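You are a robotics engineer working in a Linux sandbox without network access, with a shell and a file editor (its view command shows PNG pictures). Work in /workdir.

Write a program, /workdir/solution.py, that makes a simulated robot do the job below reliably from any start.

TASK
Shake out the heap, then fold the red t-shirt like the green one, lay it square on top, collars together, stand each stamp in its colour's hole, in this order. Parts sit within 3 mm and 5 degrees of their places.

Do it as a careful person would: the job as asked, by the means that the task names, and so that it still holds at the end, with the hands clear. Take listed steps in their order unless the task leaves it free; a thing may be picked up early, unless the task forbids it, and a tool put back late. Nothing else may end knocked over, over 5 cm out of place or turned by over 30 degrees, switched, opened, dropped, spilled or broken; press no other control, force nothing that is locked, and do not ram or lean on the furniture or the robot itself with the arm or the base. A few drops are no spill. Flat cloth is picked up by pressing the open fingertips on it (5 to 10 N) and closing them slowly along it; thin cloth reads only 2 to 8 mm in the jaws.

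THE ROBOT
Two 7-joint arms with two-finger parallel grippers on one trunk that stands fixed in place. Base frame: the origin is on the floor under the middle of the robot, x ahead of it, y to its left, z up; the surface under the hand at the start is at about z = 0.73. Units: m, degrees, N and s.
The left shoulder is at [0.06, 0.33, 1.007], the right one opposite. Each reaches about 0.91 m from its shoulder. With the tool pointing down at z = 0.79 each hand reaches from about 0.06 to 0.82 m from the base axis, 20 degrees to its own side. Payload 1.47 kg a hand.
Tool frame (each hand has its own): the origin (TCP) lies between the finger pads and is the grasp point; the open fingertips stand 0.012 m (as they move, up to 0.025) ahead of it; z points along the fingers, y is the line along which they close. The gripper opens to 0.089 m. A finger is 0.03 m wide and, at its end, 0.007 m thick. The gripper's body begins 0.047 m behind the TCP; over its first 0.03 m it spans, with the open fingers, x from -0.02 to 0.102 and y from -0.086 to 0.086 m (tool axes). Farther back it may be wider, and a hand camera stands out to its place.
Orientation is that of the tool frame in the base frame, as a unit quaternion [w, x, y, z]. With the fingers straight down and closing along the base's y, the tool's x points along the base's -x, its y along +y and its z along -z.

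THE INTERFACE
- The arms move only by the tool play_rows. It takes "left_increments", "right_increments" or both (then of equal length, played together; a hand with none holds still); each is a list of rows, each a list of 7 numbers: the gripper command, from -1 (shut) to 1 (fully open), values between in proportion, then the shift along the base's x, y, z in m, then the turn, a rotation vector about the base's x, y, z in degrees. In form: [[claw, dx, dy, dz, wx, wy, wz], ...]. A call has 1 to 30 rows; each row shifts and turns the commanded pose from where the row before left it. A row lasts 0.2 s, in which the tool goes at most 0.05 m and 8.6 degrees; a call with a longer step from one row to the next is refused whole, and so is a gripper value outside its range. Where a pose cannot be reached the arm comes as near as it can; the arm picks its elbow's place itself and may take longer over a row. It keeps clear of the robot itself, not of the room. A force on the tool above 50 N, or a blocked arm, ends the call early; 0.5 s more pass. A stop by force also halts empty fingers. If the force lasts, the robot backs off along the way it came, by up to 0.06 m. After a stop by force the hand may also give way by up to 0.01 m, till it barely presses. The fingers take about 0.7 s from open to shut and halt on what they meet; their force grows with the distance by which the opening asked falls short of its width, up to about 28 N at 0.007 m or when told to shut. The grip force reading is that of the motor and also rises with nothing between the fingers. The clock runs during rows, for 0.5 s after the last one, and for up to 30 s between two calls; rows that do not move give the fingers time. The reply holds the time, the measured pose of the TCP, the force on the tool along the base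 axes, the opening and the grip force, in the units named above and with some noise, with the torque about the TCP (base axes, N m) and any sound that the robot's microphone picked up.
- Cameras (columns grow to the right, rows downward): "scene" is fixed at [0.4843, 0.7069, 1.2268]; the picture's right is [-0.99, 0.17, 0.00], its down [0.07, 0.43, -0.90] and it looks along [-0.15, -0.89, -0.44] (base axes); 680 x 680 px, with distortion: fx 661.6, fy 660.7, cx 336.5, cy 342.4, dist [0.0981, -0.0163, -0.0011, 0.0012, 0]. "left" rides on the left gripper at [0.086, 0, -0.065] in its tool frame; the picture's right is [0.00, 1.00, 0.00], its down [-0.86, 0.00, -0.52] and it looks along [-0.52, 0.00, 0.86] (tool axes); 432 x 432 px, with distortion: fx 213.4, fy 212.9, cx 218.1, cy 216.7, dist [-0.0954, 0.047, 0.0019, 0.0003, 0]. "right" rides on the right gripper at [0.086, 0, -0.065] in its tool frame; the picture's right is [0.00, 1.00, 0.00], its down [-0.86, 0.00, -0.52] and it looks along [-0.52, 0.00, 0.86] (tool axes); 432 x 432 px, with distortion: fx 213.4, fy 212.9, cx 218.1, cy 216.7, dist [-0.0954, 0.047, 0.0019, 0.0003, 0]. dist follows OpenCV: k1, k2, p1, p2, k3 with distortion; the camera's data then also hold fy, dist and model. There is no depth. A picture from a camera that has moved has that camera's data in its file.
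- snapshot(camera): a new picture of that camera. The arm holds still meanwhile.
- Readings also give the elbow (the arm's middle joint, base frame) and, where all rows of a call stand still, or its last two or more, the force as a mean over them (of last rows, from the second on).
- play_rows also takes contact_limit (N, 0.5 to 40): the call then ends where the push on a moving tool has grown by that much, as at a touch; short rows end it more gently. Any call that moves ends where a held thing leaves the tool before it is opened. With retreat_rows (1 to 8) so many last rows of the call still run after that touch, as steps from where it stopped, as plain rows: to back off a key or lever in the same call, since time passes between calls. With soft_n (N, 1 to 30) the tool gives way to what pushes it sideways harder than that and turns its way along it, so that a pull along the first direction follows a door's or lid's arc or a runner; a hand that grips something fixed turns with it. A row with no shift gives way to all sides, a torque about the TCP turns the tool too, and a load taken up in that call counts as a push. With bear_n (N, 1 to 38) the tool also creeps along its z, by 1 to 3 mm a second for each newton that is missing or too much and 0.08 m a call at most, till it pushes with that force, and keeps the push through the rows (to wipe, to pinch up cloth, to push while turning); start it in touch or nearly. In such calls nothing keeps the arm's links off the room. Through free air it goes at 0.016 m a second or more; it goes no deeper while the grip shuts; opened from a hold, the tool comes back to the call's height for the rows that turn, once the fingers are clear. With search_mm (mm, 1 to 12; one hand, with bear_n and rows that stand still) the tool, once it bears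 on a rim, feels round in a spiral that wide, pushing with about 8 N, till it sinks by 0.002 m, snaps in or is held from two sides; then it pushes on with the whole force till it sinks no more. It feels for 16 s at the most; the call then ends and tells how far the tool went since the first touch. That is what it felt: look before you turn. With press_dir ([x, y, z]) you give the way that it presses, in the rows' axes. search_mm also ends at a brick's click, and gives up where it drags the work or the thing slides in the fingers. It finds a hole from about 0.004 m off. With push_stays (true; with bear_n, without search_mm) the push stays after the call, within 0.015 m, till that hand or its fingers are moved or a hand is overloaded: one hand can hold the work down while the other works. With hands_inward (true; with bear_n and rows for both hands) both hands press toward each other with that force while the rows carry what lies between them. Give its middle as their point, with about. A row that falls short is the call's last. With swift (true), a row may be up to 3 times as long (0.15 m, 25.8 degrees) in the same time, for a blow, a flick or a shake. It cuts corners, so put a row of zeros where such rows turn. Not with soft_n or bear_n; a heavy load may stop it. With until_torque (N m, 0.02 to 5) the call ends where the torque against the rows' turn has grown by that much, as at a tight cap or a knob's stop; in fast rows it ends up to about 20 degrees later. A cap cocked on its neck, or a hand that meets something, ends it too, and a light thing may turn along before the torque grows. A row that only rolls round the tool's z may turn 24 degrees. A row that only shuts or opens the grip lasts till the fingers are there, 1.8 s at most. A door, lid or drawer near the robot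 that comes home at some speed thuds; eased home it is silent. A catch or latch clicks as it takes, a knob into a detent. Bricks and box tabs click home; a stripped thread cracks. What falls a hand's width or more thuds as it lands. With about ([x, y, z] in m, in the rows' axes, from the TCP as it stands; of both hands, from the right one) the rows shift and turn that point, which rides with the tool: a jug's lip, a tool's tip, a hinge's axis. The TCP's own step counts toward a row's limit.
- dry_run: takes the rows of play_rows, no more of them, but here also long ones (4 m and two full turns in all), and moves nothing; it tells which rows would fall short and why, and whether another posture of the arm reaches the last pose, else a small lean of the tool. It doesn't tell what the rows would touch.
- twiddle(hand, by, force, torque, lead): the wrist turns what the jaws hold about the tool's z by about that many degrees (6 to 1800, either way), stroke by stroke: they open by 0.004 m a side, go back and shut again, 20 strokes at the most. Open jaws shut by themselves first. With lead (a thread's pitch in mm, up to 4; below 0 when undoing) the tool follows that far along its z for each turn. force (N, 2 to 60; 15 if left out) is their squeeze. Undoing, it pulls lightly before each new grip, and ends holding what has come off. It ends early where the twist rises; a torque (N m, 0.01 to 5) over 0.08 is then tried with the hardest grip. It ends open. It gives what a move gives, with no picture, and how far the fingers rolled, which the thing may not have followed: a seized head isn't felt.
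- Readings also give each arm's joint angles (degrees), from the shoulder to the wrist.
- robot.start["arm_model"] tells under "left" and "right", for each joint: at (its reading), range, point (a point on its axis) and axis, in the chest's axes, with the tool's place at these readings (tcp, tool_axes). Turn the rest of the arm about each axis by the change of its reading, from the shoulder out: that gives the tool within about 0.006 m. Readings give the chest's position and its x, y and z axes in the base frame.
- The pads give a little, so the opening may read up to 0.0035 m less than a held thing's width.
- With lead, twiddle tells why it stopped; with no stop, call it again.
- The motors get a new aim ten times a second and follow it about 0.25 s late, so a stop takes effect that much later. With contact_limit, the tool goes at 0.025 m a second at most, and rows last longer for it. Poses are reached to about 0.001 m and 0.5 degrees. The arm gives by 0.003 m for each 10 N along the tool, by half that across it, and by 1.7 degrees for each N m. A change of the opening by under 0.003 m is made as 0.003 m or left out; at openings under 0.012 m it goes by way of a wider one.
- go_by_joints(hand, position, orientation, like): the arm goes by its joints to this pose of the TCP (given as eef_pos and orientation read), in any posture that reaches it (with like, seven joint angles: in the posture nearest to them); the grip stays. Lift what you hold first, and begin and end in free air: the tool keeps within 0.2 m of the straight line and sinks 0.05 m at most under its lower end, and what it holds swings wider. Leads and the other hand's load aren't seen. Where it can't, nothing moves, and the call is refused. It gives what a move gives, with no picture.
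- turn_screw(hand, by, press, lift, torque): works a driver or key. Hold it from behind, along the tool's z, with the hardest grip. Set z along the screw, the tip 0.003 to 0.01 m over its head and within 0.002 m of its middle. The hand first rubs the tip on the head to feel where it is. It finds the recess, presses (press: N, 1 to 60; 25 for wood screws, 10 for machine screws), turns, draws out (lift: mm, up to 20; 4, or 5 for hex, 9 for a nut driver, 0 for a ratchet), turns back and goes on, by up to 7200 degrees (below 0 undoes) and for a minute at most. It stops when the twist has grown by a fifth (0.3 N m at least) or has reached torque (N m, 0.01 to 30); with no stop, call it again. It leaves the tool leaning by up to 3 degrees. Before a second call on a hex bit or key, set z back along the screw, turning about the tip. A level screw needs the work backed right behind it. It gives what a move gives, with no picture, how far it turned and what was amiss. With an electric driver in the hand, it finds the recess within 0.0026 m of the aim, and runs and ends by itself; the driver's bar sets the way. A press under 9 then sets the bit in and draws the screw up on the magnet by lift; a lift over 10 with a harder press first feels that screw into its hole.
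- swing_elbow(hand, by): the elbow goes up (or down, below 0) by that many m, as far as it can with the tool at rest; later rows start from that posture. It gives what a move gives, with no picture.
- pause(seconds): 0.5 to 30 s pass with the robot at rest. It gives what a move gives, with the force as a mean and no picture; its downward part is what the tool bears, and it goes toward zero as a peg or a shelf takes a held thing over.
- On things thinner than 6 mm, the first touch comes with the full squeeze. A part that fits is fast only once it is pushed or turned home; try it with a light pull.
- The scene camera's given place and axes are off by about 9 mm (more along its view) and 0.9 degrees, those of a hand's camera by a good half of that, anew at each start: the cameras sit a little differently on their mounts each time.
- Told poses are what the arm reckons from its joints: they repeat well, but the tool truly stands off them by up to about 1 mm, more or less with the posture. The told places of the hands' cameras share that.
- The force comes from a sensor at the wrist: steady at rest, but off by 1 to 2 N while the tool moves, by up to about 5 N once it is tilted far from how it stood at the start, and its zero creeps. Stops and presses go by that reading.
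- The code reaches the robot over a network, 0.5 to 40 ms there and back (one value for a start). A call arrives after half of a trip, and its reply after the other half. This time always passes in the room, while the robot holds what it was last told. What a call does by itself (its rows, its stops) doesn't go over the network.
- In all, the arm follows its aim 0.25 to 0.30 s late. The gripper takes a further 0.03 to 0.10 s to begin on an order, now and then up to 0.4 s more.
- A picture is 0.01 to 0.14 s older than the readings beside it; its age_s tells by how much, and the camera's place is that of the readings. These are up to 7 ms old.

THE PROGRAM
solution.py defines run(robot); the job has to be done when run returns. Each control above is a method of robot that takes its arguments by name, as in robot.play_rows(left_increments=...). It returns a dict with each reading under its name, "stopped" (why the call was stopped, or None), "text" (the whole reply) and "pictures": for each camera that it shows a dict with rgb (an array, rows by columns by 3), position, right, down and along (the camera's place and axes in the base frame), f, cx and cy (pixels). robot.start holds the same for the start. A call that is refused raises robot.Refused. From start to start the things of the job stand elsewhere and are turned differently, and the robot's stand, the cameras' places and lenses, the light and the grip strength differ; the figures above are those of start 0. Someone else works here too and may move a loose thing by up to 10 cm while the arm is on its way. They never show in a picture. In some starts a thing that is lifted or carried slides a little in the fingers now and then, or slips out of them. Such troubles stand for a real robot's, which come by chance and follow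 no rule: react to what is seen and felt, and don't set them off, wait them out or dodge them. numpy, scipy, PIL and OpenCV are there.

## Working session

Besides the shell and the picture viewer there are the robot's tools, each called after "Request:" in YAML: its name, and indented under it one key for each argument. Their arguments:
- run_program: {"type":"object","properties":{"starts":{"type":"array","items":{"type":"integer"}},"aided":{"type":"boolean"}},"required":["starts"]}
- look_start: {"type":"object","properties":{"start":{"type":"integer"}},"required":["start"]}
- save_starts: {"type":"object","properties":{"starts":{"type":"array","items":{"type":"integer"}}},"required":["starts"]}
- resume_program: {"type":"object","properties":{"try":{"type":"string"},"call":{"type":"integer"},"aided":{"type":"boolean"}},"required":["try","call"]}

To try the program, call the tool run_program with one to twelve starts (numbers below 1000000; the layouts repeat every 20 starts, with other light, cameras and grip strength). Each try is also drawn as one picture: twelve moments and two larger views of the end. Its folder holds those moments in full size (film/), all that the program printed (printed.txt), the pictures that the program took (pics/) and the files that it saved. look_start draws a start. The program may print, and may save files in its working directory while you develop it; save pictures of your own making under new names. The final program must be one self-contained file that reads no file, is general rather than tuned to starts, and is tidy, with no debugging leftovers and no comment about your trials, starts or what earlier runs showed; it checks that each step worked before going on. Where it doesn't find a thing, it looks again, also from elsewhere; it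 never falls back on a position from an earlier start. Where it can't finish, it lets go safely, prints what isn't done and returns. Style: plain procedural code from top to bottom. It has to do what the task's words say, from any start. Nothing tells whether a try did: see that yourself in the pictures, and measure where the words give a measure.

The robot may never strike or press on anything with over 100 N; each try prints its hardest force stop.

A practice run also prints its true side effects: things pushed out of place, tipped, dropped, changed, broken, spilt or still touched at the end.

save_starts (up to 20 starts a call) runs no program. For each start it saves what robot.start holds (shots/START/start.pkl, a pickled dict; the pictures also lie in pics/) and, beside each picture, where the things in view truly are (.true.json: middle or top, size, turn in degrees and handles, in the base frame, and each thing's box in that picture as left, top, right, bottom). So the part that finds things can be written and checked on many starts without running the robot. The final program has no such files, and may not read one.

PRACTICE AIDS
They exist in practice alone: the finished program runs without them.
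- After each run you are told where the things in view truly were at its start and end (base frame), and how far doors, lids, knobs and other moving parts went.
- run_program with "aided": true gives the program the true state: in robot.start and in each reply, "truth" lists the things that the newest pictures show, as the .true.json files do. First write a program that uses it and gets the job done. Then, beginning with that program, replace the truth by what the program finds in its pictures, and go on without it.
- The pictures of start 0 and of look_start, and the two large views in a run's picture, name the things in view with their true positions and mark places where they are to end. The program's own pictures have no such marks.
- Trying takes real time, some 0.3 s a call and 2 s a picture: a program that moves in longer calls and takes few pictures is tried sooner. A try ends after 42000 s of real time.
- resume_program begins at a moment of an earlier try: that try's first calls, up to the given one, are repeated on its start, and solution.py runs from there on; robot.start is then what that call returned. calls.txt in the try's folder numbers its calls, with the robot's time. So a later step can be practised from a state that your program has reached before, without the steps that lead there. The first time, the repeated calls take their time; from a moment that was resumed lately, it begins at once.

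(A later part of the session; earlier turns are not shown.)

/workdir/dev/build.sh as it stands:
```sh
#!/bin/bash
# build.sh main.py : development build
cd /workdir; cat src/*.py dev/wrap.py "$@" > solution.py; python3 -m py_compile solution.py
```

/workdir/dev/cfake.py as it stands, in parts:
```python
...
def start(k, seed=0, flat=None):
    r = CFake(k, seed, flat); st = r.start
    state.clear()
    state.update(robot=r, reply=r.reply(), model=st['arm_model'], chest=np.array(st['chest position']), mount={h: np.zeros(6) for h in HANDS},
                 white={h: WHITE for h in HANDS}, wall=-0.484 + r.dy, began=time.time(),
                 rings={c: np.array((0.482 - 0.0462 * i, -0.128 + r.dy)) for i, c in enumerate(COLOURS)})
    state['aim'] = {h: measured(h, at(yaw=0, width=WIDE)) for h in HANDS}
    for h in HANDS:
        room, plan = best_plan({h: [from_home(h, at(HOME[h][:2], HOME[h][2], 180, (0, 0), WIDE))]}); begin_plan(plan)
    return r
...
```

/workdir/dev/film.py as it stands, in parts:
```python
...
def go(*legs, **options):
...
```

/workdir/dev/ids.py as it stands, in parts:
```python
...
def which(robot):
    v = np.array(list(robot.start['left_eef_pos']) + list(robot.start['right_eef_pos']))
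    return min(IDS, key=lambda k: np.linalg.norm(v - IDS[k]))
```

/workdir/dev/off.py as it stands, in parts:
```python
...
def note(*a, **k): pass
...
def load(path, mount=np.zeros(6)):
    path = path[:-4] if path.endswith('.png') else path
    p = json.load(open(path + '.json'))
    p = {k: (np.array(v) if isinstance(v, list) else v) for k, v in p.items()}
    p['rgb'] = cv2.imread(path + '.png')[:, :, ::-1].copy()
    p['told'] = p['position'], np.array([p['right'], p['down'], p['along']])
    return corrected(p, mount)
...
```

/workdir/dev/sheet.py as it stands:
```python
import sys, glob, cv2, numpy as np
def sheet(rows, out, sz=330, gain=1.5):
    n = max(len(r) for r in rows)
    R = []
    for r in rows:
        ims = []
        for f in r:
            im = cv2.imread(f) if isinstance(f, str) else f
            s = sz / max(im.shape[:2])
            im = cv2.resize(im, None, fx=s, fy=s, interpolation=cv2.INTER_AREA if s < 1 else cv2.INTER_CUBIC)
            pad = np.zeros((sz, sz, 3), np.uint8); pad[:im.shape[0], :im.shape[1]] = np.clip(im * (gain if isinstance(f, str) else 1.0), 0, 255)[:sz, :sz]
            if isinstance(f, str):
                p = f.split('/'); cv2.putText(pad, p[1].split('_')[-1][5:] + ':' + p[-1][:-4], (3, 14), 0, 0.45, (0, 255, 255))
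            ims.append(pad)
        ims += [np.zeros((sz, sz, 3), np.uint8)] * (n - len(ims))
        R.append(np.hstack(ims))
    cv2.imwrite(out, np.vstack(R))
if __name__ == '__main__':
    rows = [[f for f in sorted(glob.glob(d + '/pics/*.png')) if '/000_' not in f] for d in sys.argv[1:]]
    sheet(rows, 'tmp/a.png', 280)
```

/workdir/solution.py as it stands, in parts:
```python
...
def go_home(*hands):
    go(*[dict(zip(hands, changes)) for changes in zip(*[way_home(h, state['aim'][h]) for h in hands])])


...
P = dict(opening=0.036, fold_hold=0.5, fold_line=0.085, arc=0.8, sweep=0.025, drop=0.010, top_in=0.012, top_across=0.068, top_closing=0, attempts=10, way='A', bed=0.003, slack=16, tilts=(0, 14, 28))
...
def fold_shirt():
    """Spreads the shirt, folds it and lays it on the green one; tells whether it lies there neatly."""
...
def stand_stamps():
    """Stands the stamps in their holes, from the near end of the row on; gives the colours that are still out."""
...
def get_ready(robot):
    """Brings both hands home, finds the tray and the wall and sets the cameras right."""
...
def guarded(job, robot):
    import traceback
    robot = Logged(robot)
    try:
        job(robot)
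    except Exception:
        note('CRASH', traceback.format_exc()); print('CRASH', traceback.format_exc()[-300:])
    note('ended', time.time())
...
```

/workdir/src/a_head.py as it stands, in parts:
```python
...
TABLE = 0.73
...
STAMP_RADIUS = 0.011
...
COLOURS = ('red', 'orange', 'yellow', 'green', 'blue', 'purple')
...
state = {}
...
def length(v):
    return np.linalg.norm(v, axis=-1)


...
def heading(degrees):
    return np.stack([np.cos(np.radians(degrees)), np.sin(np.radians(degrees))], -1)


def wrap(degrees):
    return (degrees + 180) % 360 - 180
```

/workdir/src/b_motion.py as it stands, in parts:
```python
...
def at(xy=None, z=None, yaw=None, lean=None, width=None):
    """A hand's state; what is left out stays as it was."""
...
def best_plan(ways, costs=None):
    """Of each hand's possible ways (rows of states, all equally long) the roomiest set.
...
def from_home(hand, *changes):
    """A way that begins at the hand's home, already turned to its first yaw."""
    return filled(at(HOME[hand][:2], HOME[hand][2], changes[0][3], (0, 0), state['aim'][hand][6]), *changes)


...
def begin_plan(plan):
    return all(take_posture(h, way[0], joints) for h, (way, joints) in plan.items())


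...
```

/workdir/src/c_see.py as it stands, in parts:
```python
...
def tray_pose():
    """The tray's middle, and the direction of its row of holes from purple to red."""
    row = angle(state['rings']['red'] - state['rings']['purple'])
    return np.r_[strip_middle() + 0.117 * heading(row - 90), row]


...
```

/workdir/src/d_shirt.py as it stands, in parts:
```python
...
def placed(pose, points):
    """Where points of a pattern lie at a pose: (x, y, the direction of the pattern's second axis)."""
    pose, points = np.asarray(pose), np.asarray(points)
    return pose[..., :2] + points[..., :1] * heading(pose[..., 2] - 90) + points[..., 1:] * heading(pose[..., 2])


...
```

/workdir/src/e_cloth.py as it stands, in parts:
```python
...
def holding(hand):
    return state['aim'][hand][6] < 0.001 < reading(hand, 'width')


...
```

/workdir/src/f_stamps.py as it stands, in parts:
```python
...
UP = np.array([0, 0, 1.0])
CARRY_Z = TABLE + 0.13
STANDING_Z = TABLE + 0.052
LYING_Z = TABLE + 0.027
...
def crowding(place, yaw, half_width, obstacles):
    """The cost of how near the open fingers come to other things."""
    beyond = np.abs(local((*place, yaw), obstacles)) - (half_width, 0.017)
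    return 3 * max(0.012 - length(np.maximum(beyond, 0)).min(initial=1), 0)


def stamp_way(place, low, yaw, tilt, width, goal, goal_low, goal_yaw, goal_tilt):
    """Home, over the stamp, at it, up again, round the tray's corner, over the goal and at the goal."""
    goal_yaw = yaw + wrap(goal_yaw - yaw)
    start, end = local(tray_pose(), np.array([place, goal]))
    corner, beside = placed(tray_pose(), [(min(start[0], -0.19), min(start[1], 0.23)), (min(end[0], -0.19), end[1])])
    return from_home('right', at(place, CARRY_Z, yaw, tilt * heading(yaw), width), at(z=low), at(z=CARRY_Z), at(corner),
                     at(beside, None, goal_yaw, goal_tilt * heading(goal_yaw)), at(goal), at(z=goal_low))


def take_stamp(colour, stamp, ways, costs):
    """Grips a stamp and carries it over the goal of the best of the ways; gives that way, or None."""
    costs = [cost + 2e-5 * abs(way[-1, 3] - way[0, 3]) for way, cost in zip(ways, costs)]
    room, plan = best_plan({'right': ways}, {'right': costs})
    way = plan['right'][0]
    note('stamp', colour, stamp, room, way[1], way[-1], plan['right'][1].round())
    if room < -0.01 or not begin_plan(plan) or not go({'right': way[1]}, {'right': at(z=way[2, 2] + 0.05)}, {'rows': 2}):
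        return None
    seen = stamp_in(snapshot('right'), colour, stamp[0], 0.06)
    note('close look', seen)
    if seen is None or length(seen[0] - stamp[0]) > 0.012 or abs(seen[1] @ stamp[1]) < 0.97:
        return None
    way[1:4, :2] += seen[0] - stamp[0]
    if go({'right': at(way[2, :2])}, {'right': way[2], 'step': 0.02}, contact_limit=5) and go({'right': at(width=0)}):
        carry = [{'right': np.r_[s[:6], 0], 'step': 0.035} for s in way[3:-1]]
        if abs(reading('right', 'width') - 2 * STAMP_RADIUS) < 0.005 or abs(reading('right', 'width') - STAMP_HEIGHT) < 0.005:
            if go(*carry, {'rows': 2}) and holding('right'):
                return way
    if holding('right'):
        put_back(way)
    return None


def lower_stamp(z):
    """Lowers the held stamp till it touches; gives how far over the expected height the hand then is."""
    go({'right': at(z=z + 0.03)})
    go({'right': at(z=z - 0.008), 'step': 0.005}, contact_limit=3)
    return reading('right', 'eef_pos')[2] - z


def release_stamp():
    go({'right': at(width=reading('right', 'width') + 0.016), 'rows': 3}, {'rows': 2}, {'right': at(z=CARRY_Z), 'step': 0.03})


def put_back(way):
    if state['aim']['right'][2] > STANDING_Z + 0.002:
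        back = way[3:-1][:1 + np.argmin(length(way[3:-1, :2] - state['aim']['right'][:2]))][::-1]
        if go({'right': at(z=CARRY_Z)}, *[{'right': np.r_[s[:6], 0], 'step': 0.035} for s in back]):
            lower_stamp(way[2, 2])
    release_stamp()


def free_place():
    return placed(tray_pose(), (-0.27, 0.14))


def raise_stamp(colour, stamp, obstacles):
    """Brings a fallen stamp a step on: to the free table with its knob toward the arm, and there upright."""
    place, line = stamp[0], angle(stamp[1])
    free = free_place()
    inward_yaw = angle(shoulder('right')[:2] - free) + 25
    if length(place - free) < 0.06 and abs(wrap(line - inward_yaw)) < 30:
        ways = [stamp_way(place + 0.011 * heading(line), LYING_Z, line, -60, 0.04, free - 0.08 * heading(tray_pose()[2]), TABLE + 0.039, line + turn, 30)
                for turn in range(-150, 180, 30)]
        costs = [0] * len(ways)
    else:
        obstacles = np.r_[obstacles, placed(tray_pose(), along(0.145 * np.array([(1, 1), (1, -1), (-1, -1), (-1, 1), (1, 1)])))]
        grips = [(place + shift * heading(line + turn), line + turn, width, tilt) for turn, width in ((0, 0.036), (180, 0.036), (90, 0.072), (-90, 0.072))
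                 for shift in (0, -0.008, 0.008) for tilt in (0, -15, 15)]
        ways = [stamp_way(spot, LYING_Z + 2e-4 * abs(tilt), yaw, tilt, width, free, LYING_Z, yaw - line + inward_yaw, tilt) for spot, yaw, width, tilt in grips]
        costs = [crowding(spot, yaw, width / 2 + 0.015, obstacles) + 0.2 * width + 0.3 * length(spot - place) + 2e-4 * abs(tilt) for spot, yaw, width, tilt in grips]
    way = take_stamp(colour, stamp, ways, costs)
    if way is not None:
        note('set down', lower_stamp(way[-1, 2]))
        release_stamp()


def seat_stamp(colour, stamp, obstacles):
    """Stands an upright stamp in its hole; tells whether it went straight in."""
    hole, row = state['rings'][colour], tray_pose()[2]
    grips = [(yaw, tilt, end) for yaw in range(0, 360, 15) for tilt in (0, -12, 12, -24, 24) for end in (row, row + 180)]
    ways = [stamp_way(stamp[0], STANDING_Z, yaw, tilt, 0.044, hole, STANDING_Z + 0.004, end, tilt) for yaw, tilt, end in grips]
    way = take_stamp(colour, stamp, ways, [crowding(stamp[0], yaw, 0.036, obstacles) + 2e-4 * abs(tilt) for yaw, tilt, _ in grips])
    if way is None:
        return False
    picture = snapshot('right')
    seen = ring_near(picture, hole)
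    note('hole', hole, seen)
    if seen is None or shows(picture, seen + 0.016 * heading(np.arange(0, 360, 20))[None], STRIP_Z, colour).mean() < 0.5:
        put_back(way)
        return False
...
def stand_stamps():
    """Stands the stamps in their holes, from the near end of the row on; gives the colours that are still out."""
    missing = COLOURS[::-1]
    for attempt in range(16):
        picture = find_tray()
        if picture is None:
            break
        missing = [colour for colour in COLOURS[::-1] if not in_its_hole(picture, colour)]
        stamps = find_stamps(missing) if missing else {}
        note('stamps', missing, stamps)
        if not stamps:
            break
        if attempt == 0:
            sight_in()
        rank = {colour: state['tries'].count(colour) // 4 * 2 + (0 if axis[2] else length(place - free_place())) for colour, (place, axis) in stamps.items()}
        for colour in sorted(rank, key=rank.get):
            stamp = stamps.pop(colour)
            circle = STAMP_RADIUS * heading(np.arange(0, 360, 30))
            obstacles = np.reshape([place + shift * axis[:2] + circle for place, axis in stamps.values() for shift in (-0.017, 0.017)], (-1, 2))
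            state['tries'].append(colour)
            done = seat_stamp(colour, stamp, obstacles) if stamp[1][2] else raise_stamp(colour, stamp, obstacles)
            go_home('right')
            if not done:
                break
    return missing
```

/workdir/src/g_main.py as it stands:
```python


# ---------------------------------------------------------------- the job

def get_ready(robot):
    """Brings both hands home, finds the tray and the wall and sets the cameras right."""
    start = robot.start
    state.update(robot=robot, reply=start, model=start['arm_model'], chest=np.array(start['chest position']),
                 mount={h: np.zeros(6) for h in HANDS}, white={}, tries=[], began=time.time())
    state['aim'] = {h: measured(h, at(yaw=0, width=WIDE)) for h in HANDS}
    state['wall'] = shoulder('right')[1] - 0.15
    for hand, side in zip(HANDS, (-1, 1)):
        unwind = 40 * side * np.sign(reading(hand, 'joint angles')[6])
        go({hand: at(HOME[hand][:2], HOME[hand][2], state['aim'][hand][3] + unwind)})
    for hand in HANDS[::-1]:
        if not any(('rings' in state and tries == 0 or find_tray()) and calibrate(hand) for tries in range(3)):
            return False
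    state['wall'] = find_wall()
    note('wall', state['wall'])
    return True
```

View /workdir/tmp/a.png

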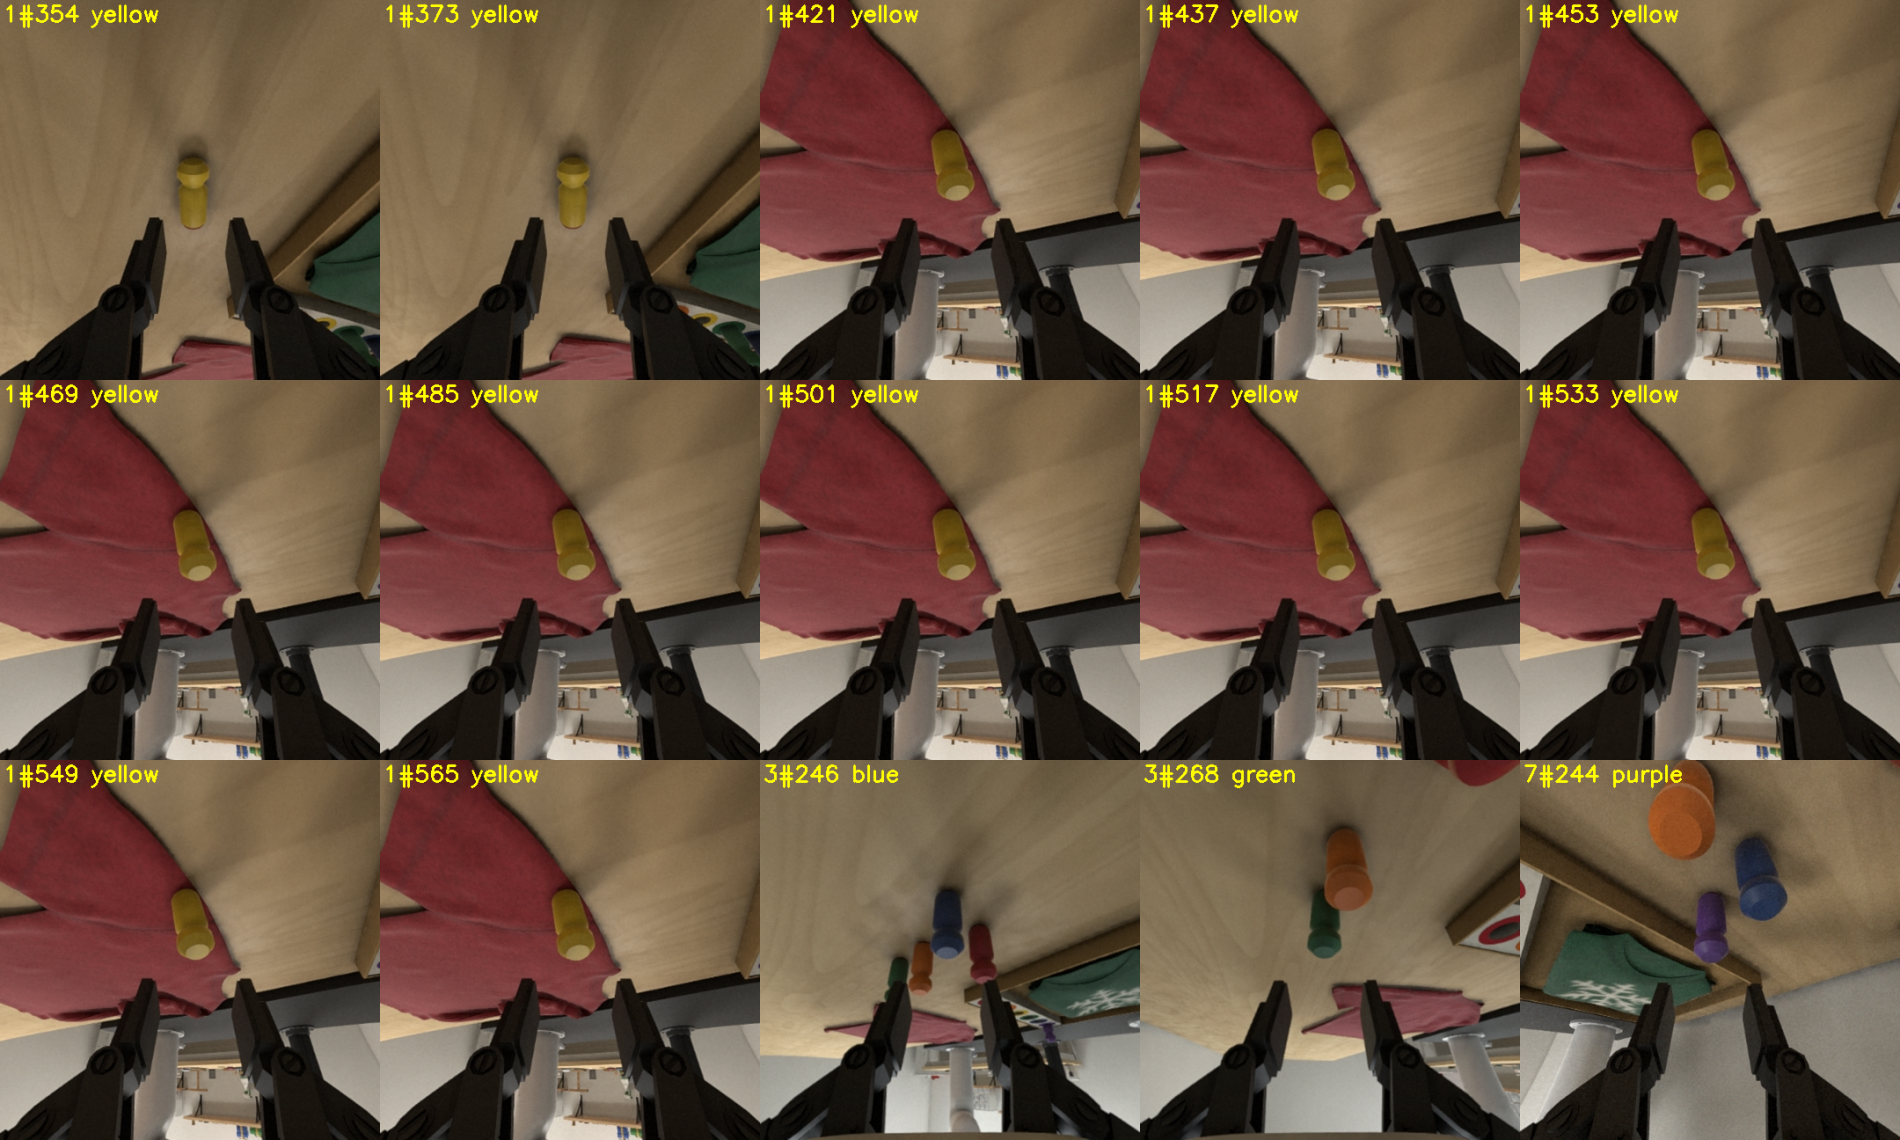

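```bash
cd /workdir && python3 - <<'EOF'
p='src/f_stamps.py'; s=open(p).read()
s=s.replace('''    """Home, over the stamp, at it, up again, round the tray's corner, over the goal and at the goal."""
''','''    """Home, in sight of the stamp, over it, at it, up again, round the tray's corner, over the goal and at the goal."""
''')
s=s.replace('''    return from_home('right', at(place, CARRY_Z, yaw, tilt * heading(yaw), width), at(z=low), at(z=CARRY_Z), at(corner),
                     at(beside, None, goal_yaw, goal_tilt * heading(goal_yaw)), at(goal), at(z=goal_low))''',
'''    sight = at(place - 0.04 * (tilt > -20) * heading(yaw), STANDING_Z + 0.055, yaw, min(tilt, 0) * heading(yaw), width)
    return from_home('right', sight, at(place, lean=tilt * heading(yaw)), at(z=low), at(z=CARRY_Z), at(corner),
                     at(beside, None, goal_yaw, goal_tilt * heading(goal_yaw)), at(goal), at(z=goal_low))''')
s=s.replace('''    way = plan['right'][0]
    note('stamp', colour, stamp, room, way[1], way[-1], plan['right'][1].round())
    if room < -0.01 or not begin_plan(plan) or not go({'right': way[1]}, {'right': at(z=way[2, 2] + 0.05)}, {'rows': 2}):
        return None''','''    way = plan['right'][0][1:]
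    note('stamp', colour, stamp, room, way[1], way[-1], plan['right'][1].round())
    if room < -0.01 or not begin_plan(plan) or not go({'right': at(way[0, :2], CARRY_Z + 0.03, None, way[0, 4:6], way[0, 6])}, {'right': way[0]}, {'rows': 2}):
        return None''')
s=s.replace('''    if go({'right': at(way[2, :2])}, {'right': way[2], 'step': 0.02}, contact_limit=5) and go({'right': at(width=0)}):''',
'''    if go({'right': way[1]}) and go({'right': way[2], 'step': 0.02}, contact_limit=5) and go({'right': at(width=0)}):''')
s=s.replace('''        ways = [stamp_way(place + 0.011 * heading(line), LYING_Z, line, -60, 0.04, free - 0.08 * heading(tray_pose()[2]), TABLE + 0.039, line + turn, 30)
                for turn in range(-150, 180, 30)]
        costs = [0] * len(ways)''','''        goals = [(placed(tray_pose(), spot), line + turn) for spot in ((-0.27, 0.06), (-0.35, 0.07), (-0.23, -0.02)) for turn in range(-150, 180, 30)]
        ways = [stamp_way(place + 0.011 * heading(line), LYING_Z, line, -60, 0.04, goal, TABLE + 0.039, yaw, 30) for goal, yaw in goals]
        costs = [max(0.13 - length(obstacles - goal).min(initial=1), 0) for goal, _ in goals]''')
s=s.replace("[crowding(stamp[0], yaw, 0.036, obstacles) + 2e-4 * abs(tilt) for yaw, tilt, _ in grips]","[crowding(stamp[0], yaw, 0.036, obstacles) + 3e-5 * tilt ** 2 for yaw, tilt, _ in grips]")
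s=s.replace("""        rank = {colour: state['tries'].count(colour) // 4 * 2 + (0 if axis[2] else length(place - free_place())) for colour, (place, axis) in stamps.items()}""",
"""        rank = {colour: state['failures'].count(colour) // 2 + (0 if axis[2] else 0.1 + length(place - free_place())) for colour, (place, axis) in stamps.items()}""")
s=s.replace("""            state['tries'].append(colour)
""","")
s=s.replace('''    if holding('right'):
        put_back(way)
    return None
''','''    if holding('right'):
        put_back(way)
    return None
''')
open(p,'w').write(s)
EOF
sed -n '/^def take_stamp/,/^def lower_stamp/p' src/f_stamps.py; cat dev/m_stamps.py; sed -n 1,61p dev/kfake.py; cat tmp/s12.py; grep -h -B2 "left the tool" runs/0{08,09,10,11}_start*/log.txt | grep -v "stops so far" | cut -c1-120 | grep -v "^--"
```

```text
def take_stamp(colour, stamp, ways, costs):
    """Grips a stamp and carries it over the goal of the best of the ways; gives that way, or None."""
    costs = [cost + 2e-5 * abs(way[-1, 3] - way[0, 3]) for way, cost in zip(ways, costs)]
    room, plan = best_plan({'right': ways}, {'right': costs})
    way = plan['right'][0][1:]
    note('stamp', colour, stamp, room, way[1], way[-1], plan['right'][1].round())
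    if room < -0.01 or not begin_plan(plan) or not go({'right': at(way[0, :2], CARRY_Z + 0.03, None, way[0, 4:6], way[0, 6])}, {'right': way[0]}, {'rows': 2}):
        return None
    seen = stamp_in(snapshot('right'), colour, stamp[0], 0.06)
    note('close look', seen)
    if seen is None or length(seen[0] - stamp[0]) > 0.012 or abs(seen[1] @ stamp[1]) < 0.97:
        return None
    way[1:4, :2] += seen[0] - stamp[0]
    if go({'right': way[1]}) and go({'right': way[2], 'step': 0.02}, contact_limit=5) and go({'right': at(width=0)}):
        carry = [{'right': np.r_[s[:6], 0], 'step': 0.035} for s in way[3:-1]]
        if abs(reading('right', 'width') - 2 * STAMP_RADIUS) < 0.005 or abs(reading('right', 'width') - STAMP_HEIGHT) < 0.005:
            if go(*carry, {'rows': 2}) and holding('right'):
                return way
    if holding('right'):
        put_back(way)
    return None


def lower_stamp(z):
_take = take_stamp
DROPS = {2: 'blue', 4: 'yellow', 6: 'purple', 7: 'red', 9: 'green', 10: 'orange', 12: 'blue', 14: 'green'}
def take_stamp(colour, stamp, ways, costs):
    way = _take(colour, stamp, ways, costs)
    if way is not None and DROPS.get(state['lane']) == colour and not state.get('dropped'):
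        state['dropped'] = True
        note('TEST DROP')
        xy = way[3, :2] * 0.7 + way[4, :2] * 0.3 if state['lane'] % 4 else np.array([0.62, way[4, 1] + 0.07])
        go({'right': at(xy, None, None, (10, 12))})
        go({'right': at(width=0.05)}, {'rows': 4})
        return None
    return way
def job(robot):
    state['lane'] = which(robot)
    if get_ready(robot):
        print('missing', stand_stamps())
def run(robot):
    guarded(job, robot)
"""Kinematic stand-in robot on top of the program's own arm model (no pictures of its own)."""
import copy
from off import *
class Refused(Exception): pass
class KFake:
    Refused = Refused
    def __init__(s, k):
        s.start = pickle.load(open(f'/workdir/shots/{k}/start.pkl', 'rb'))
        s.r = {a: copy.deepcopy(b) for a, b in s.start.items() if a not in ('pictures', 'arm_model')}
        state.update(model=s.start['arm_model'], chest=np.array(s.start['chest position']))
        s.q = {h: np.array(s.r[h + '_joint angles'])[None] for h in HANDS}
        s.p = {h: np.array(s.r[h + '_eef_pos'], float) for h in HANDS}
        s.R = {h: Rotation.from_quat(np.roll(s.r[h + '_orientation'], -1)) for h in HANDS}
        s.w = {h: WIDE for h in HANDS}
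        s.worst = []
    def state_of(s, h):
        axes = s.R[h].as_matrix()
        lean = unit(axes[:2, 2]) * np.degrees(np.arccos(np.clip(-axes[2, 2], -1, 1)))
        level = Rotation.from_rotvec([-lean[1], lean[0], 0], degrees=True).apply(axes[:, 0])
        return np.array([[*s.p[h], angle(-level), *lean, 0]])
    def reply(s, text='', stopped=None):
        r = s.r = dict(s.r, text=text, stopped=stopped)
        for h in HANDS:
            r[h + '_eef_pos'] = s.p[h].tolist(); r[h + '_orientation'] = np.roll(s.R[h].as_quat(), 1).tolist()
            r[h + '_joint angles'] = s.q[h][0].tolist(); r[h + '_width'] = s.width(h)
        return r
    def width(s, h): return max(s.w[h], 0.004)
    def row(s, kw): pass
    def play_rows(s, left_increments=None, right_increments=None, swift=False, **kw):
        rows = {h: r for h, r in zip(HANDS, (left_increments, right_increments)) if r}
        n = len(next(iter(rows.values()))); assert 1 <= n <= 30 and all(len(r) == n for r in rows.values())
        for i in range(n):
            for h in rows:
                row = np.array(rows[h][i]); f = 3 if swift else 1
                assert length(row[1:4]) <= 0.05 * f and length(row[4:]) <= 8.6 * f and -1 <= row[0] <= 1, row
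                s.p[h] = s.p[h] + row[1:4]; s.R[h] = Rotation.from_rotvec(row[4:], degrees=True) * s.R[h]; s.w[h] = (row[0] + 1) * WIDE / 2
                for _ in range(2): s.q[h] = step_toward(h, s.q[h], s.state_of(h))
            b = {h: arm_balls(h, s.q[h]) for h in HANDS}
            apart = (length(b['left'][0][0][:, None] - b['right'][0][0]) - BALL_RADII - BALL_RADII[:, None]).min()
            s.worst.append((b['left'][1][0], b['right'][1][0], apart, max(length(b[h][0][0, -1] - s.p[h]) for h in HANDS)))
            if min(s.worst[-1][:3]) < -0.003 or s.worst[-1][3] > 0.01:
                f = sys._getframe(); names = []
                while f: names.append(f.f_code.co_name); f = f.f_back
                if names[3:6] != getattr(s, 'told', None): print('   !!', np.round(s.worst[-1], 3), names[3:6], s.p['left'], s.p['right'], s.q['left'].round(), s.q['right'].round())
                s.told = names[3:6]
            s.r['t'] += 0.2
            stop = s.row(dict(kw, swift=swift))
            if stop: return s.reply('', stop)
        s.r['t'] += 0.5
        return s.reply()
    def go_by_joints(s, hand, position, orientation, like):
        s.p[hand] = np.array(position); s.R[hand] = Rotation.from_quat(np.roll(orientation, -1)); s.q[hand] = np.array(like)[None]
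        s.r['t'] += 3
        return s.reply()
    def pause(s, seconds): return s.reply()
    def camera(s, h):
        p = dict(s.start['pictures'][h]); R = s.R[h].as_matrix()
        a = np.radians(31.2)
        p.update(position=s.p[h] + R @ CAMERA, right=R[:, 1], down=R @ [-np.cos(a), 0, -np.sin(a)], along=R @ [-np.sin(a), 0, np.cos(a)])
        return p
    def snapshot(s, camera): return dict(pictures={camera: s.camera(camera)})
import sys,re; sys.path[:0]=['dev','tmp']
import off
from off import *
B=np.array([unit([1,0,-1]),unit([-1,2,-1])])
def hue(rgb,w):
    b=rgb/w+0.01; v=(b/b.sum(-1,keepdims=True)-WOOD)@B.T
    return np.degrees(np.arctan2(v[...,1],v[...,0])),length(v)
R={c:[] for c in COLOURS+('card',)}
for d in sorted(glob.glob('runs/009*')+glob.glob('runs/010*')):
    S=shots(d)
    for n,p in S.items():
        if p['cam']!='right' or p['white'] is None or p['place'][2]>0.95 or p['place'][0]<0.55: continue
        for c in COLOURS:
            t=p['truth'].get(c+' peg stamp')
            if t and t['tilt']==0 and length(t['centre'][:2]-p['place'][:2])<0.13 and t['centre'][0]>0.53:
                pl=t['centre'][:2]+np.array([0.002,0.005])[:,None,None]*heading(np.arange(0,360,45))
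                for z in (0.742,0.76,0.78):
                    h,m=hue(colours_at(p,pl,z),p['white']); R[c].append(np.c_[h.ravel(),m.ravel()])
        t=p['truth'].get('gift tray')
        if t:
            pl=np.array(t['centre'][:2])+grid((0.145,-0.1),(0.146,0.1),0.01)
            rgb=colours_at(p,pl,0.742); h,m=hue(rgb,p['white']); ok=rgb.max(-1)>25
            R['card'].append(np.c_[h[ok],m[ok]])
for c,v in R.items():
    v=np.concatenate(v); v=v[v[:,1]>0.06]; c0=np.degrees(np.angle(np.exp(1j*np.radians(v[:,0])).mean()))
    hh=c0+wrap(v[:,0]-c0); med=np.median(hh); mg=np.median(v[:,1])
    print(c,len(v),np.percentile(hh,[5,10,25,50,75,90,95]).round(),np.percentile(v[:,1],[5,25,50,75,95]).round(3), (WOOD+mg*heading(med)@B).round(3))
print([angle(v) for v in (TINTS-WOOD)@B.T])
   > hardest press of base, trunk or arm so far: 67 N
   > stopped in row 9 (right hand): the held thing left the tool; the commanded pose is now the measured one
#95 play_rows n=1 t=186.9 dt=1.2 real=1 | r [ 0.6365 -0.1398  0.7821] w=0.022 F=[0.1, -0.7, 0.4] J=[-118, -60, 119, 90, 
#96 play_rows n=14 t=188.2 dt=1.3 real=1 | r [ 0.5949 -0.1394  0.8608] w=0.0 F=[1.0, -1.0, 0.1] J=[-107, -50, 109, 99, 5
   > stopped in row 5 (right hand): the held thing left the tool; the commanded pose is now the measured one
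#123 play_rows n=1 t=232.1 dt=1.2 real=1 | r [ 0.6744 -0.4022  0.782 ] w=0.022 F=[-0.6, -1.1, 1.0] J=[-145, -71, 117, 70
#124 play_rows n=17 t=233.4 dt=1.3 real=1 | r [ 0.6494 -0.3791  0.8604] w=0.0 F=[-0.8, -1.7, 1.2] J=[-138, -63, 111, 75,
   > stopped in row 5 (right hand): the held thing left the tool; the commanded pose is now the measured one
#156 play_rows n=1 t=310.6 dt=1.2 real=1 | r [ 0.65   -0.1268  0.7822] w=0.0221 F=[-0.8, 0.3, -0.5] J=[-119, -64, 117, 8
#157 play_rows n=12 t=312.7 dt=2.1 real=2 | r [ 0.4974 -0.1249  0.8598] w=0.0 F=[-1.1, 0.6, -0.5] J=[-83, -46, 97, 120, 
   > stopped in row 9 (right hand): the held thing left the tool; the commanded pose is now the measured one
#244 play_rows n=1 t=437.7 dt=1.2 real=17 | r [ 0.5743 -0.279   0.7821] w=0.0221 F=[-0.2, 0.7, 0.3] J=[46, 65, -68, 89, 
#245 play_rows n=25 t=440.9 dt=3.2 real=43 | r [ 0.4907 -0.0544  0.8601] w=0.0 F=[-0.3, 0.6, 0.0] J=[77, 54, -74, 95, 60
   > stopped in row 13 (right hand): the held thing left the tool; the commanded pose is now the measured one
#298 play_rows n=1 t=544.6 dt=1.2 real=10 | r [ 0.6104 -0.4084  0.7825] w=0.0216 F=[0.0, 0.6, -0.2] J=[51, 62, -65, 100,
#299 play_rows n=30 t=547.6 dt=3.0 real=28 | r [ 0.5994 -0.1333  0.8594] w=0.0 F=[-0.1, 0.5, -0.4] J=[68, 62, -68, 77, 3
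   > stopped in row 12 (right hand): the held thing left the tool; the commanded pose is now the measured one
#357 play_rows n=19 t=644.6 dt=1.5 real=13 | r [ 0.6081 -0.1786  0.8595] w=0.0 F=[0.2, 0.5, 0.1] J=[68, 50, -70, 98, 50,
   > heard: thud
   > stopped in row 5 (right hand): the held thing left the tool; the commanded pose is now the measured one
#236 play_rows n=1 t=429.7 dt=1.2 real=1 | r [ 0.5718 -0.1934  0.782 ] w=0.0217 F=[-0.6, -0.1, 0.0] J=[-125, -62, 112, 9
#237 play_rows n=22 t=431.7 dt=2.0 real=2 | r [ 0.5687 -0.0634  0.8597] w=0.0 F=[-0.8, -0.5, 0.2] J=[-117, -58, 110, 84,
   > stopped in row 7 (right hand): the held thing left the tool; the commanded pose is now the measured one
#320 play_rows n=1 t=580.1 dt=1.2 real=2 | r [ 0.6839 -0.153   0.7822] w=0.0217 F=[-0.9, -0.5, -0.1] J=[-128, -65, 121, 
#321 play_rows n=17 t=581.7 dt=1.6 real=2 | r [ 0.6319 -0.0979  0.8608] w=0.0 F=[-0.8, -0.8, 0.1] J=[-114, -56, 114, 84,
   > stopped in row 6 (right hand): the held thing left the tool; the commanded pose is now the measured one
#296 play_rows n=23 t=560.5 dt=2.4 real=2 | r [ 0.5533 -0.0708  0.86  ] w=0.0 F=[-0.5, -0.9, -0.7] J=[60, 61, -62, 66, 4
   > stopped in row 10 (right hand): the held thing left the tool; the commanded pose is now the measured one
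#315 play_rows n=22 t=590.8 dt=1.6 real=1 | r [ 0.6474 -0.1762  0.8598] w=0.0 F=[-0.2, -0.9, -0.6] J=[52, 60, -63, 71, 4
   > stopped in row 5 (right hand): the held thing left the tool; the commanded pose is now the measured one
#210 play_rows n=1 t=383.1 dt=1.1 real=1 | r [ 0.6602 -0.3802  0.7816] w=0.0221 F=[0.3, 0.6, 0.2] J=[40, 63, -61, 84, 45
#211 play_rows n=27 t=387.6 dt=4.5 real=5 | r [ 0.3734 -0.0556  0.8602] w=0.0 F=[0.6, 0.3, 0.0] J=[117, 46, -89, 124, 50
   > stopped in row 20 (right hand): the held thing left the tool; the commanded pose is now the measured one
```

```bash
cd /workdir && python3 - <<'EOF'
p='src/f_stamps.py'; s=open(p).read()
s=s.replace('''    costs = [cost + 2e-5 * abs(way[-1, 3] - way[0, 3]) for way, cost in zip(ways, costs)]
    room, plan = best_plan({'right': ways}, {'right': costs})
    way = plan['right'][0][1:]
''','''    tried = np.array([s[3] for s in state['grips'] if length(s[:2] - stamp[0]) < 0.02])
    costs = [cost + 2e-5 * abs(way[-1, 3] - way[0, 3]) + 0.01 * np.sum(np.abs(wrap(way[0, 3] - tried)) < 25) for way, cost in zip(ways, costs)]
    room, plan = best_plan({'right': ways}, {'right': costs})
    way = plan['right'][0][1:]
    state['grips'].append(way[2].copy())
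''')
s=s.replace('''        note('set down', lower_stamp(way[-1, 2]))
        release_stamp()
''','''        note('set down', lower_stamp(way[-1, 2]))
        release_stamp()
    return way is not None
''')
s=s.replace('''    missing = COLOURS[::-1]
    for attempt in range(16):''','''    missing, failures = COLOURS[::-1], []
    for attempt in range(24):''')
s=s.replace("state['failures'].count","failures.count")
s=s.replace('''            if not done:
                break
    return missing''','''            if not done:
                failures.append(colour)
            if not done or not stamp[1][2]:
                break
    return missing''')
open(p,'w').write(s)
p='src/g_main.py'; s=open(p).read()
s=s.replace("tries=[]","grips=[]"); open(p,'w').write(s)
p='dev/cfake.py'; s=open(p).read()
s=s.replace("began=time.time(),","began=time.time(), grips=[],"); open(p,'w').write(s)
EOF
cat > tmp/s15.py <<'EOF'
import sys; sys.path.insert(0,'/workdir/dev')
import off
from off import *
import cfake
def take(colour,stamp,ways,costs):
    costs=[c+2e-5*abs(w[-1,3]-w[0,3]) for w,c in zip(ways,costs)]
    t=time.time(); room,plan=best_plan({'right':ways},{'right':costs}); w=plan['right'][0]
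    print('  %-6s room %.3f yaw %4.0f -> %4.0f tilt %3.0f'%(colour,room,w[2,3],w[-1,3],w[2,4:6]@heading(w[2,3])),plan['right'][1].round(),'%.1fs'%(time.time()-t),flush=True)
off.take_stamp=take
for k in map(int,sys.argv[1:]):
    cfake.start(k); T={t['name']:t for f in glob.glob(f'shots/{k}/pics/*.true.json') for t in (lambda j:j if isinstance(j,list) else j.get('things',[]))(json.load(open(f)))}
    st={c:np.array(T[c+' peg stamp']['centre'][:2]) for c in COLOURS[::-1] if c+' peg stamp' in T}; print(k)
    for c in list(st):
        p=st.pop(c); obs=np.reshape([q+STAMP_RADIUS*heading(np.arange(0,360,30)) for q in st.values()],(-1,2))
        seat_stamp(c,(p,UP),obs)
EOF
(OMP_NUM_THREADS=1 python3 tmp/s15.py 0 3 8 > tmp/o1 2>&1 &  OMP_NUM_THREADS=1 python3 tmp/s15.py 7 13 10 > tmp/o2 2>&1; wait); cat tmp/o1 tmp/o2
```

```text
0
  purple room 0.025 yaw  255 ->  180 tilt   0 [-93. -33.  74.  92.  32.  97. -92.] 2.9s
  blue   room 0.035 yaw  240 ->  180 tilt  12 [-93. -33.  74.  92.  32.  97. -77.] 3.1s
  green  room 0.037 yaw  210 ->  180 tilt  12 [-93. -33.  74.  92.  32.  97. -47.] 2.6s
  yellow room 0.040 yaw  225 ->  180 tilt   0 [-93. -33.  74.  92.  32.  97. -62.] 2.8s
  orange room 0.042 yaw  195 ->  180 tilt   0 [-93. -33.  74.  92.  32.  97. -32.] 2.6s
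  red    room 0.044 yaw  195 ->  180 tilt   0 [-93. -33.  74.  92.  32.  97. -32.] 2.8s
3
  purple room 0.025 yaw  255 ->  180 tilt   0 [-93. -33.  74.  92.  32.  97. -92.] 2.8s
  blue   room 0.030 yaw  135 ->  180 tilt  12 [-101.  -47.   68.   90.   45.  106.   18.] 3.0s
  green  room 0.032 yaw   90 ->  180 tilt  12 [-101.  -47.   68.   90.   45.  106.   63.] 2.9s
  yellow room 0.037 yaw  225 ->  180 tilt   0 [-93. -33.  74.  92.  32.  97. -62.] 3.0s
  orange room 0.040 yaw  195 ->  180 tilt   0 [-93. -33.  74.  92.  32.  97. -32.] 2.8s
  red    room 0.045 yaw  195 ->  180 tilt   0 [-93. -33.  74.  92.  32.  97. -32.] 2.9s
8
  purple room 0.025 yaw  255 ->  180 tilt   0 [-93. -33.  74.  92.  32.  97. -92.] 2.8s
  blue   room 0.024 yaw  210 ->  180 tilt  12 [-93. -33.  74.  92.  32.  97. -47.] 2.9s
  green  room 0.038 yaw  120 ->  180 tilt  12 [-101.  -47.   68.   90.   45.  106.   33.] 2.8s
  yellow room 0.036 yaw  240 ->  180 tilt   0 [-93. -33.  74.  92.  32.  97. -77.] 2.9s
  orange room 0.042 yaw  195 ->  180 tilt   0 [-93. -33.  74.  92.  32.  97. -32.] 2.9s
  red    room 0.043 yaw  195 ->  180 tilt   0 [-93. -33.  74.  92.  32.  97. -32.] 2.8s
7
  purple room 0.023 yaw  225 ->  180 tilt  12 [-93. -33.  74.  92.  32.  97. -62.] 2.9s
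  blue   room 0.029 yaw  240 ->  180 tilt   0 [-93. -33.  74.  92.  32.  97. -77.] 2.8s
  green  room 0.038 yaw  210 ->  180 tilt  12 [-93. -33.  74.  92.  32.  97. -47.] 2.7s
  yellow room 0.029 yaw  255 ->  180 tilt   0 [-93. -33.  74.  92.  32.  97. -92.] 3.0s
  orange room 0.040 yaw  195 ->  180 tilt   0 [-93. -33.  74.  92.  32.  97. -32.] 2.7s
  red    room 0.043 yaw  195 ->  180 tilt   0 [-93. -33.  74.  92.  32.  97. -32.] 2.7s
13
  purple room 0.035 yaw  165 ->  180 tilt  24 [ 7. -2. -0. 94. -0. 88. 22.] 2.9s
  blue   room 0.032 yaw  165 ->  180 tilt  12 [ 7. -2. -0. 94. -0. 88. 22.] 3.0s
  green  room 0.050 yaw  180 ->  180 tilt  12 [ 7. -2. -0. 94. -0. 88.  7.] 2.9s
  yellow room 0.046 yaw  240 ->  180 tilt   0 [  7.  -2.   0.  94.  -0.  88. -53.] 3.1s
  orange room 0.065 yaw  180 ->  180 tilt   0 [ 7. -2. -0. 94. -0. 88.  7.] 2.6s
  red    room 0.043 yaw  180 ->  180 tilt   0 [ 7. -2. -0. 94. -0. 88.  7.] 3.0s
10
  purple room 0.036 yaw  135 ->  180 tilt  24 [-101.  -47.   68.   90.   45.  106.   18.] 2.9s
  blue   room 0.028 yaw  240 ->  180 tilt   0 [-93. -33.  74.  92.  32.  97. -77.] 2.8s
  green  room 0.038 yaw  210 ->  180 tilt  12 [-93. -33.  74.  92.  32.  97. -47.] 2.9s
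  yellow room 0.036 yaw  225 ->  180 tilt   0 [-93. -33.  74.  92.  32.  97. -62.] 3.0s
  orange room 0.039 yaw   60 ->  180 tilt   0 [-101.  -47.   68.   90.   45.  106.   93.] 2.8s
  red    room 0.045 yaw  195 ->  180 tilt   0 [-93. -33.  74.  92.  32.  97. -32.] 2.7s
```

```bash
cd /workdir && cat > dev/m_full.py <<'EOF'
FILM = {12: (7, 9), 7: (3,), 10: (7,)}
LANES = [11, 12, 14, 15, 16, 17, 18, 19, 0, 1, 4, 13]
def job(robot):
    i = LANES.index(which(robot))
    P.update(way='AF'[i % 2], fold_hold=0.5 if i % 4 < 2 else 1.0, top_closing=45 * (i % 3 == 2), attempts=9)
    note('P', P)
    if get_ready(robot):
        done = fold_shirt()
        print('shirt', done)
        if done:
            print('missing', stand_stamps())
def run(robot):
    guarded(job, robot)
EOF
dev/build.sh dev/ids.py dev/film.py dev/m_full.py && python3 -m pyflakes solution.py 2>/dev/null | head; cat > tmp/t9.py <<'EOF'
import sys; sys.path.insert(0,'/workdir/dev')
import off
from off import *
import cfake
r=cfake.start(0); off.note=cfake.verbose
class R:  pass
off.stamp_in=lambda p,c,a,s:(np.array(a)+0.001,AX)
r.width=lambda h: max(r.w[h],0.022)
off.ring_near=lambda p,g:np.array(g)
for AX,place in ((UP,(0.6,-0.3)),(np.r_[heading(40),0],(0.6,-0.05)),(np.r_[heading(-115),0],free_place())):
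    f=seat_stamp if AX[2] else raise_stamp
    print(f('blue',(np.array(place),AX),np.array([[0.45,0.03]]))); go_home('right')
print(np.min(r.worst,0))
EOF
OMP_NUM_THREADS=1 python3 tmp/t9.py
```

```text
stamp blue (array([ 0.6, -0.3]), array([0., 0., 1.])) 0.033 [  0.6     -0.3      0.837  135.      -8.4853   8.4853   0.044 ] [  0.2972  -0.128    0.786  180.     -12.       0.       0.044 ] [-101.  -47.   68.   90.   45.  106.   18.]
close look (array([ 0.601, -0.299]), array([0., 0., 1.]))
hole [ 0.2972 -0.128 ] [ 0.2972 -0.128 ]
off [0. 0.]
depth -0.008
True
stamp blue (array([ 0.6 , -0.05]), array([0.766 , 0.6428, 0.    ])) 0.0546 [  0.6     -0.05     0.837  220.      11.4907   9.6418   0.036 ] [  0.5065   0.025    0.757   63.4998  -6.693  -13.424    0.036 ] [-93. -33.  74.  92.  32.  97. -57.]
close look (array([ 0.601, -0.049]), array([0.766 , 0.6428, 0.    ]))
set down -0.008
True
stamp blue (array([0.5065, 0.025 ]), array([-0.4226, -0.9063,  0.    ])) 0.0353 [   0.5019    0.015     0.837  -115.       25.3571   54.3785    0.04  ] [   0.3465   -0.015     0.769  -175.      -29.8858   -2.6147    0.04  ] [-93. -33.  74.  92.  32.  97. -82.]
close look (array([0.5075, 0.026 ]), array([-0.4226, -0.9063,  0.    ]))
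set down -0.008
True
[0.1383 0.0366 0.1666 0.    ]
```

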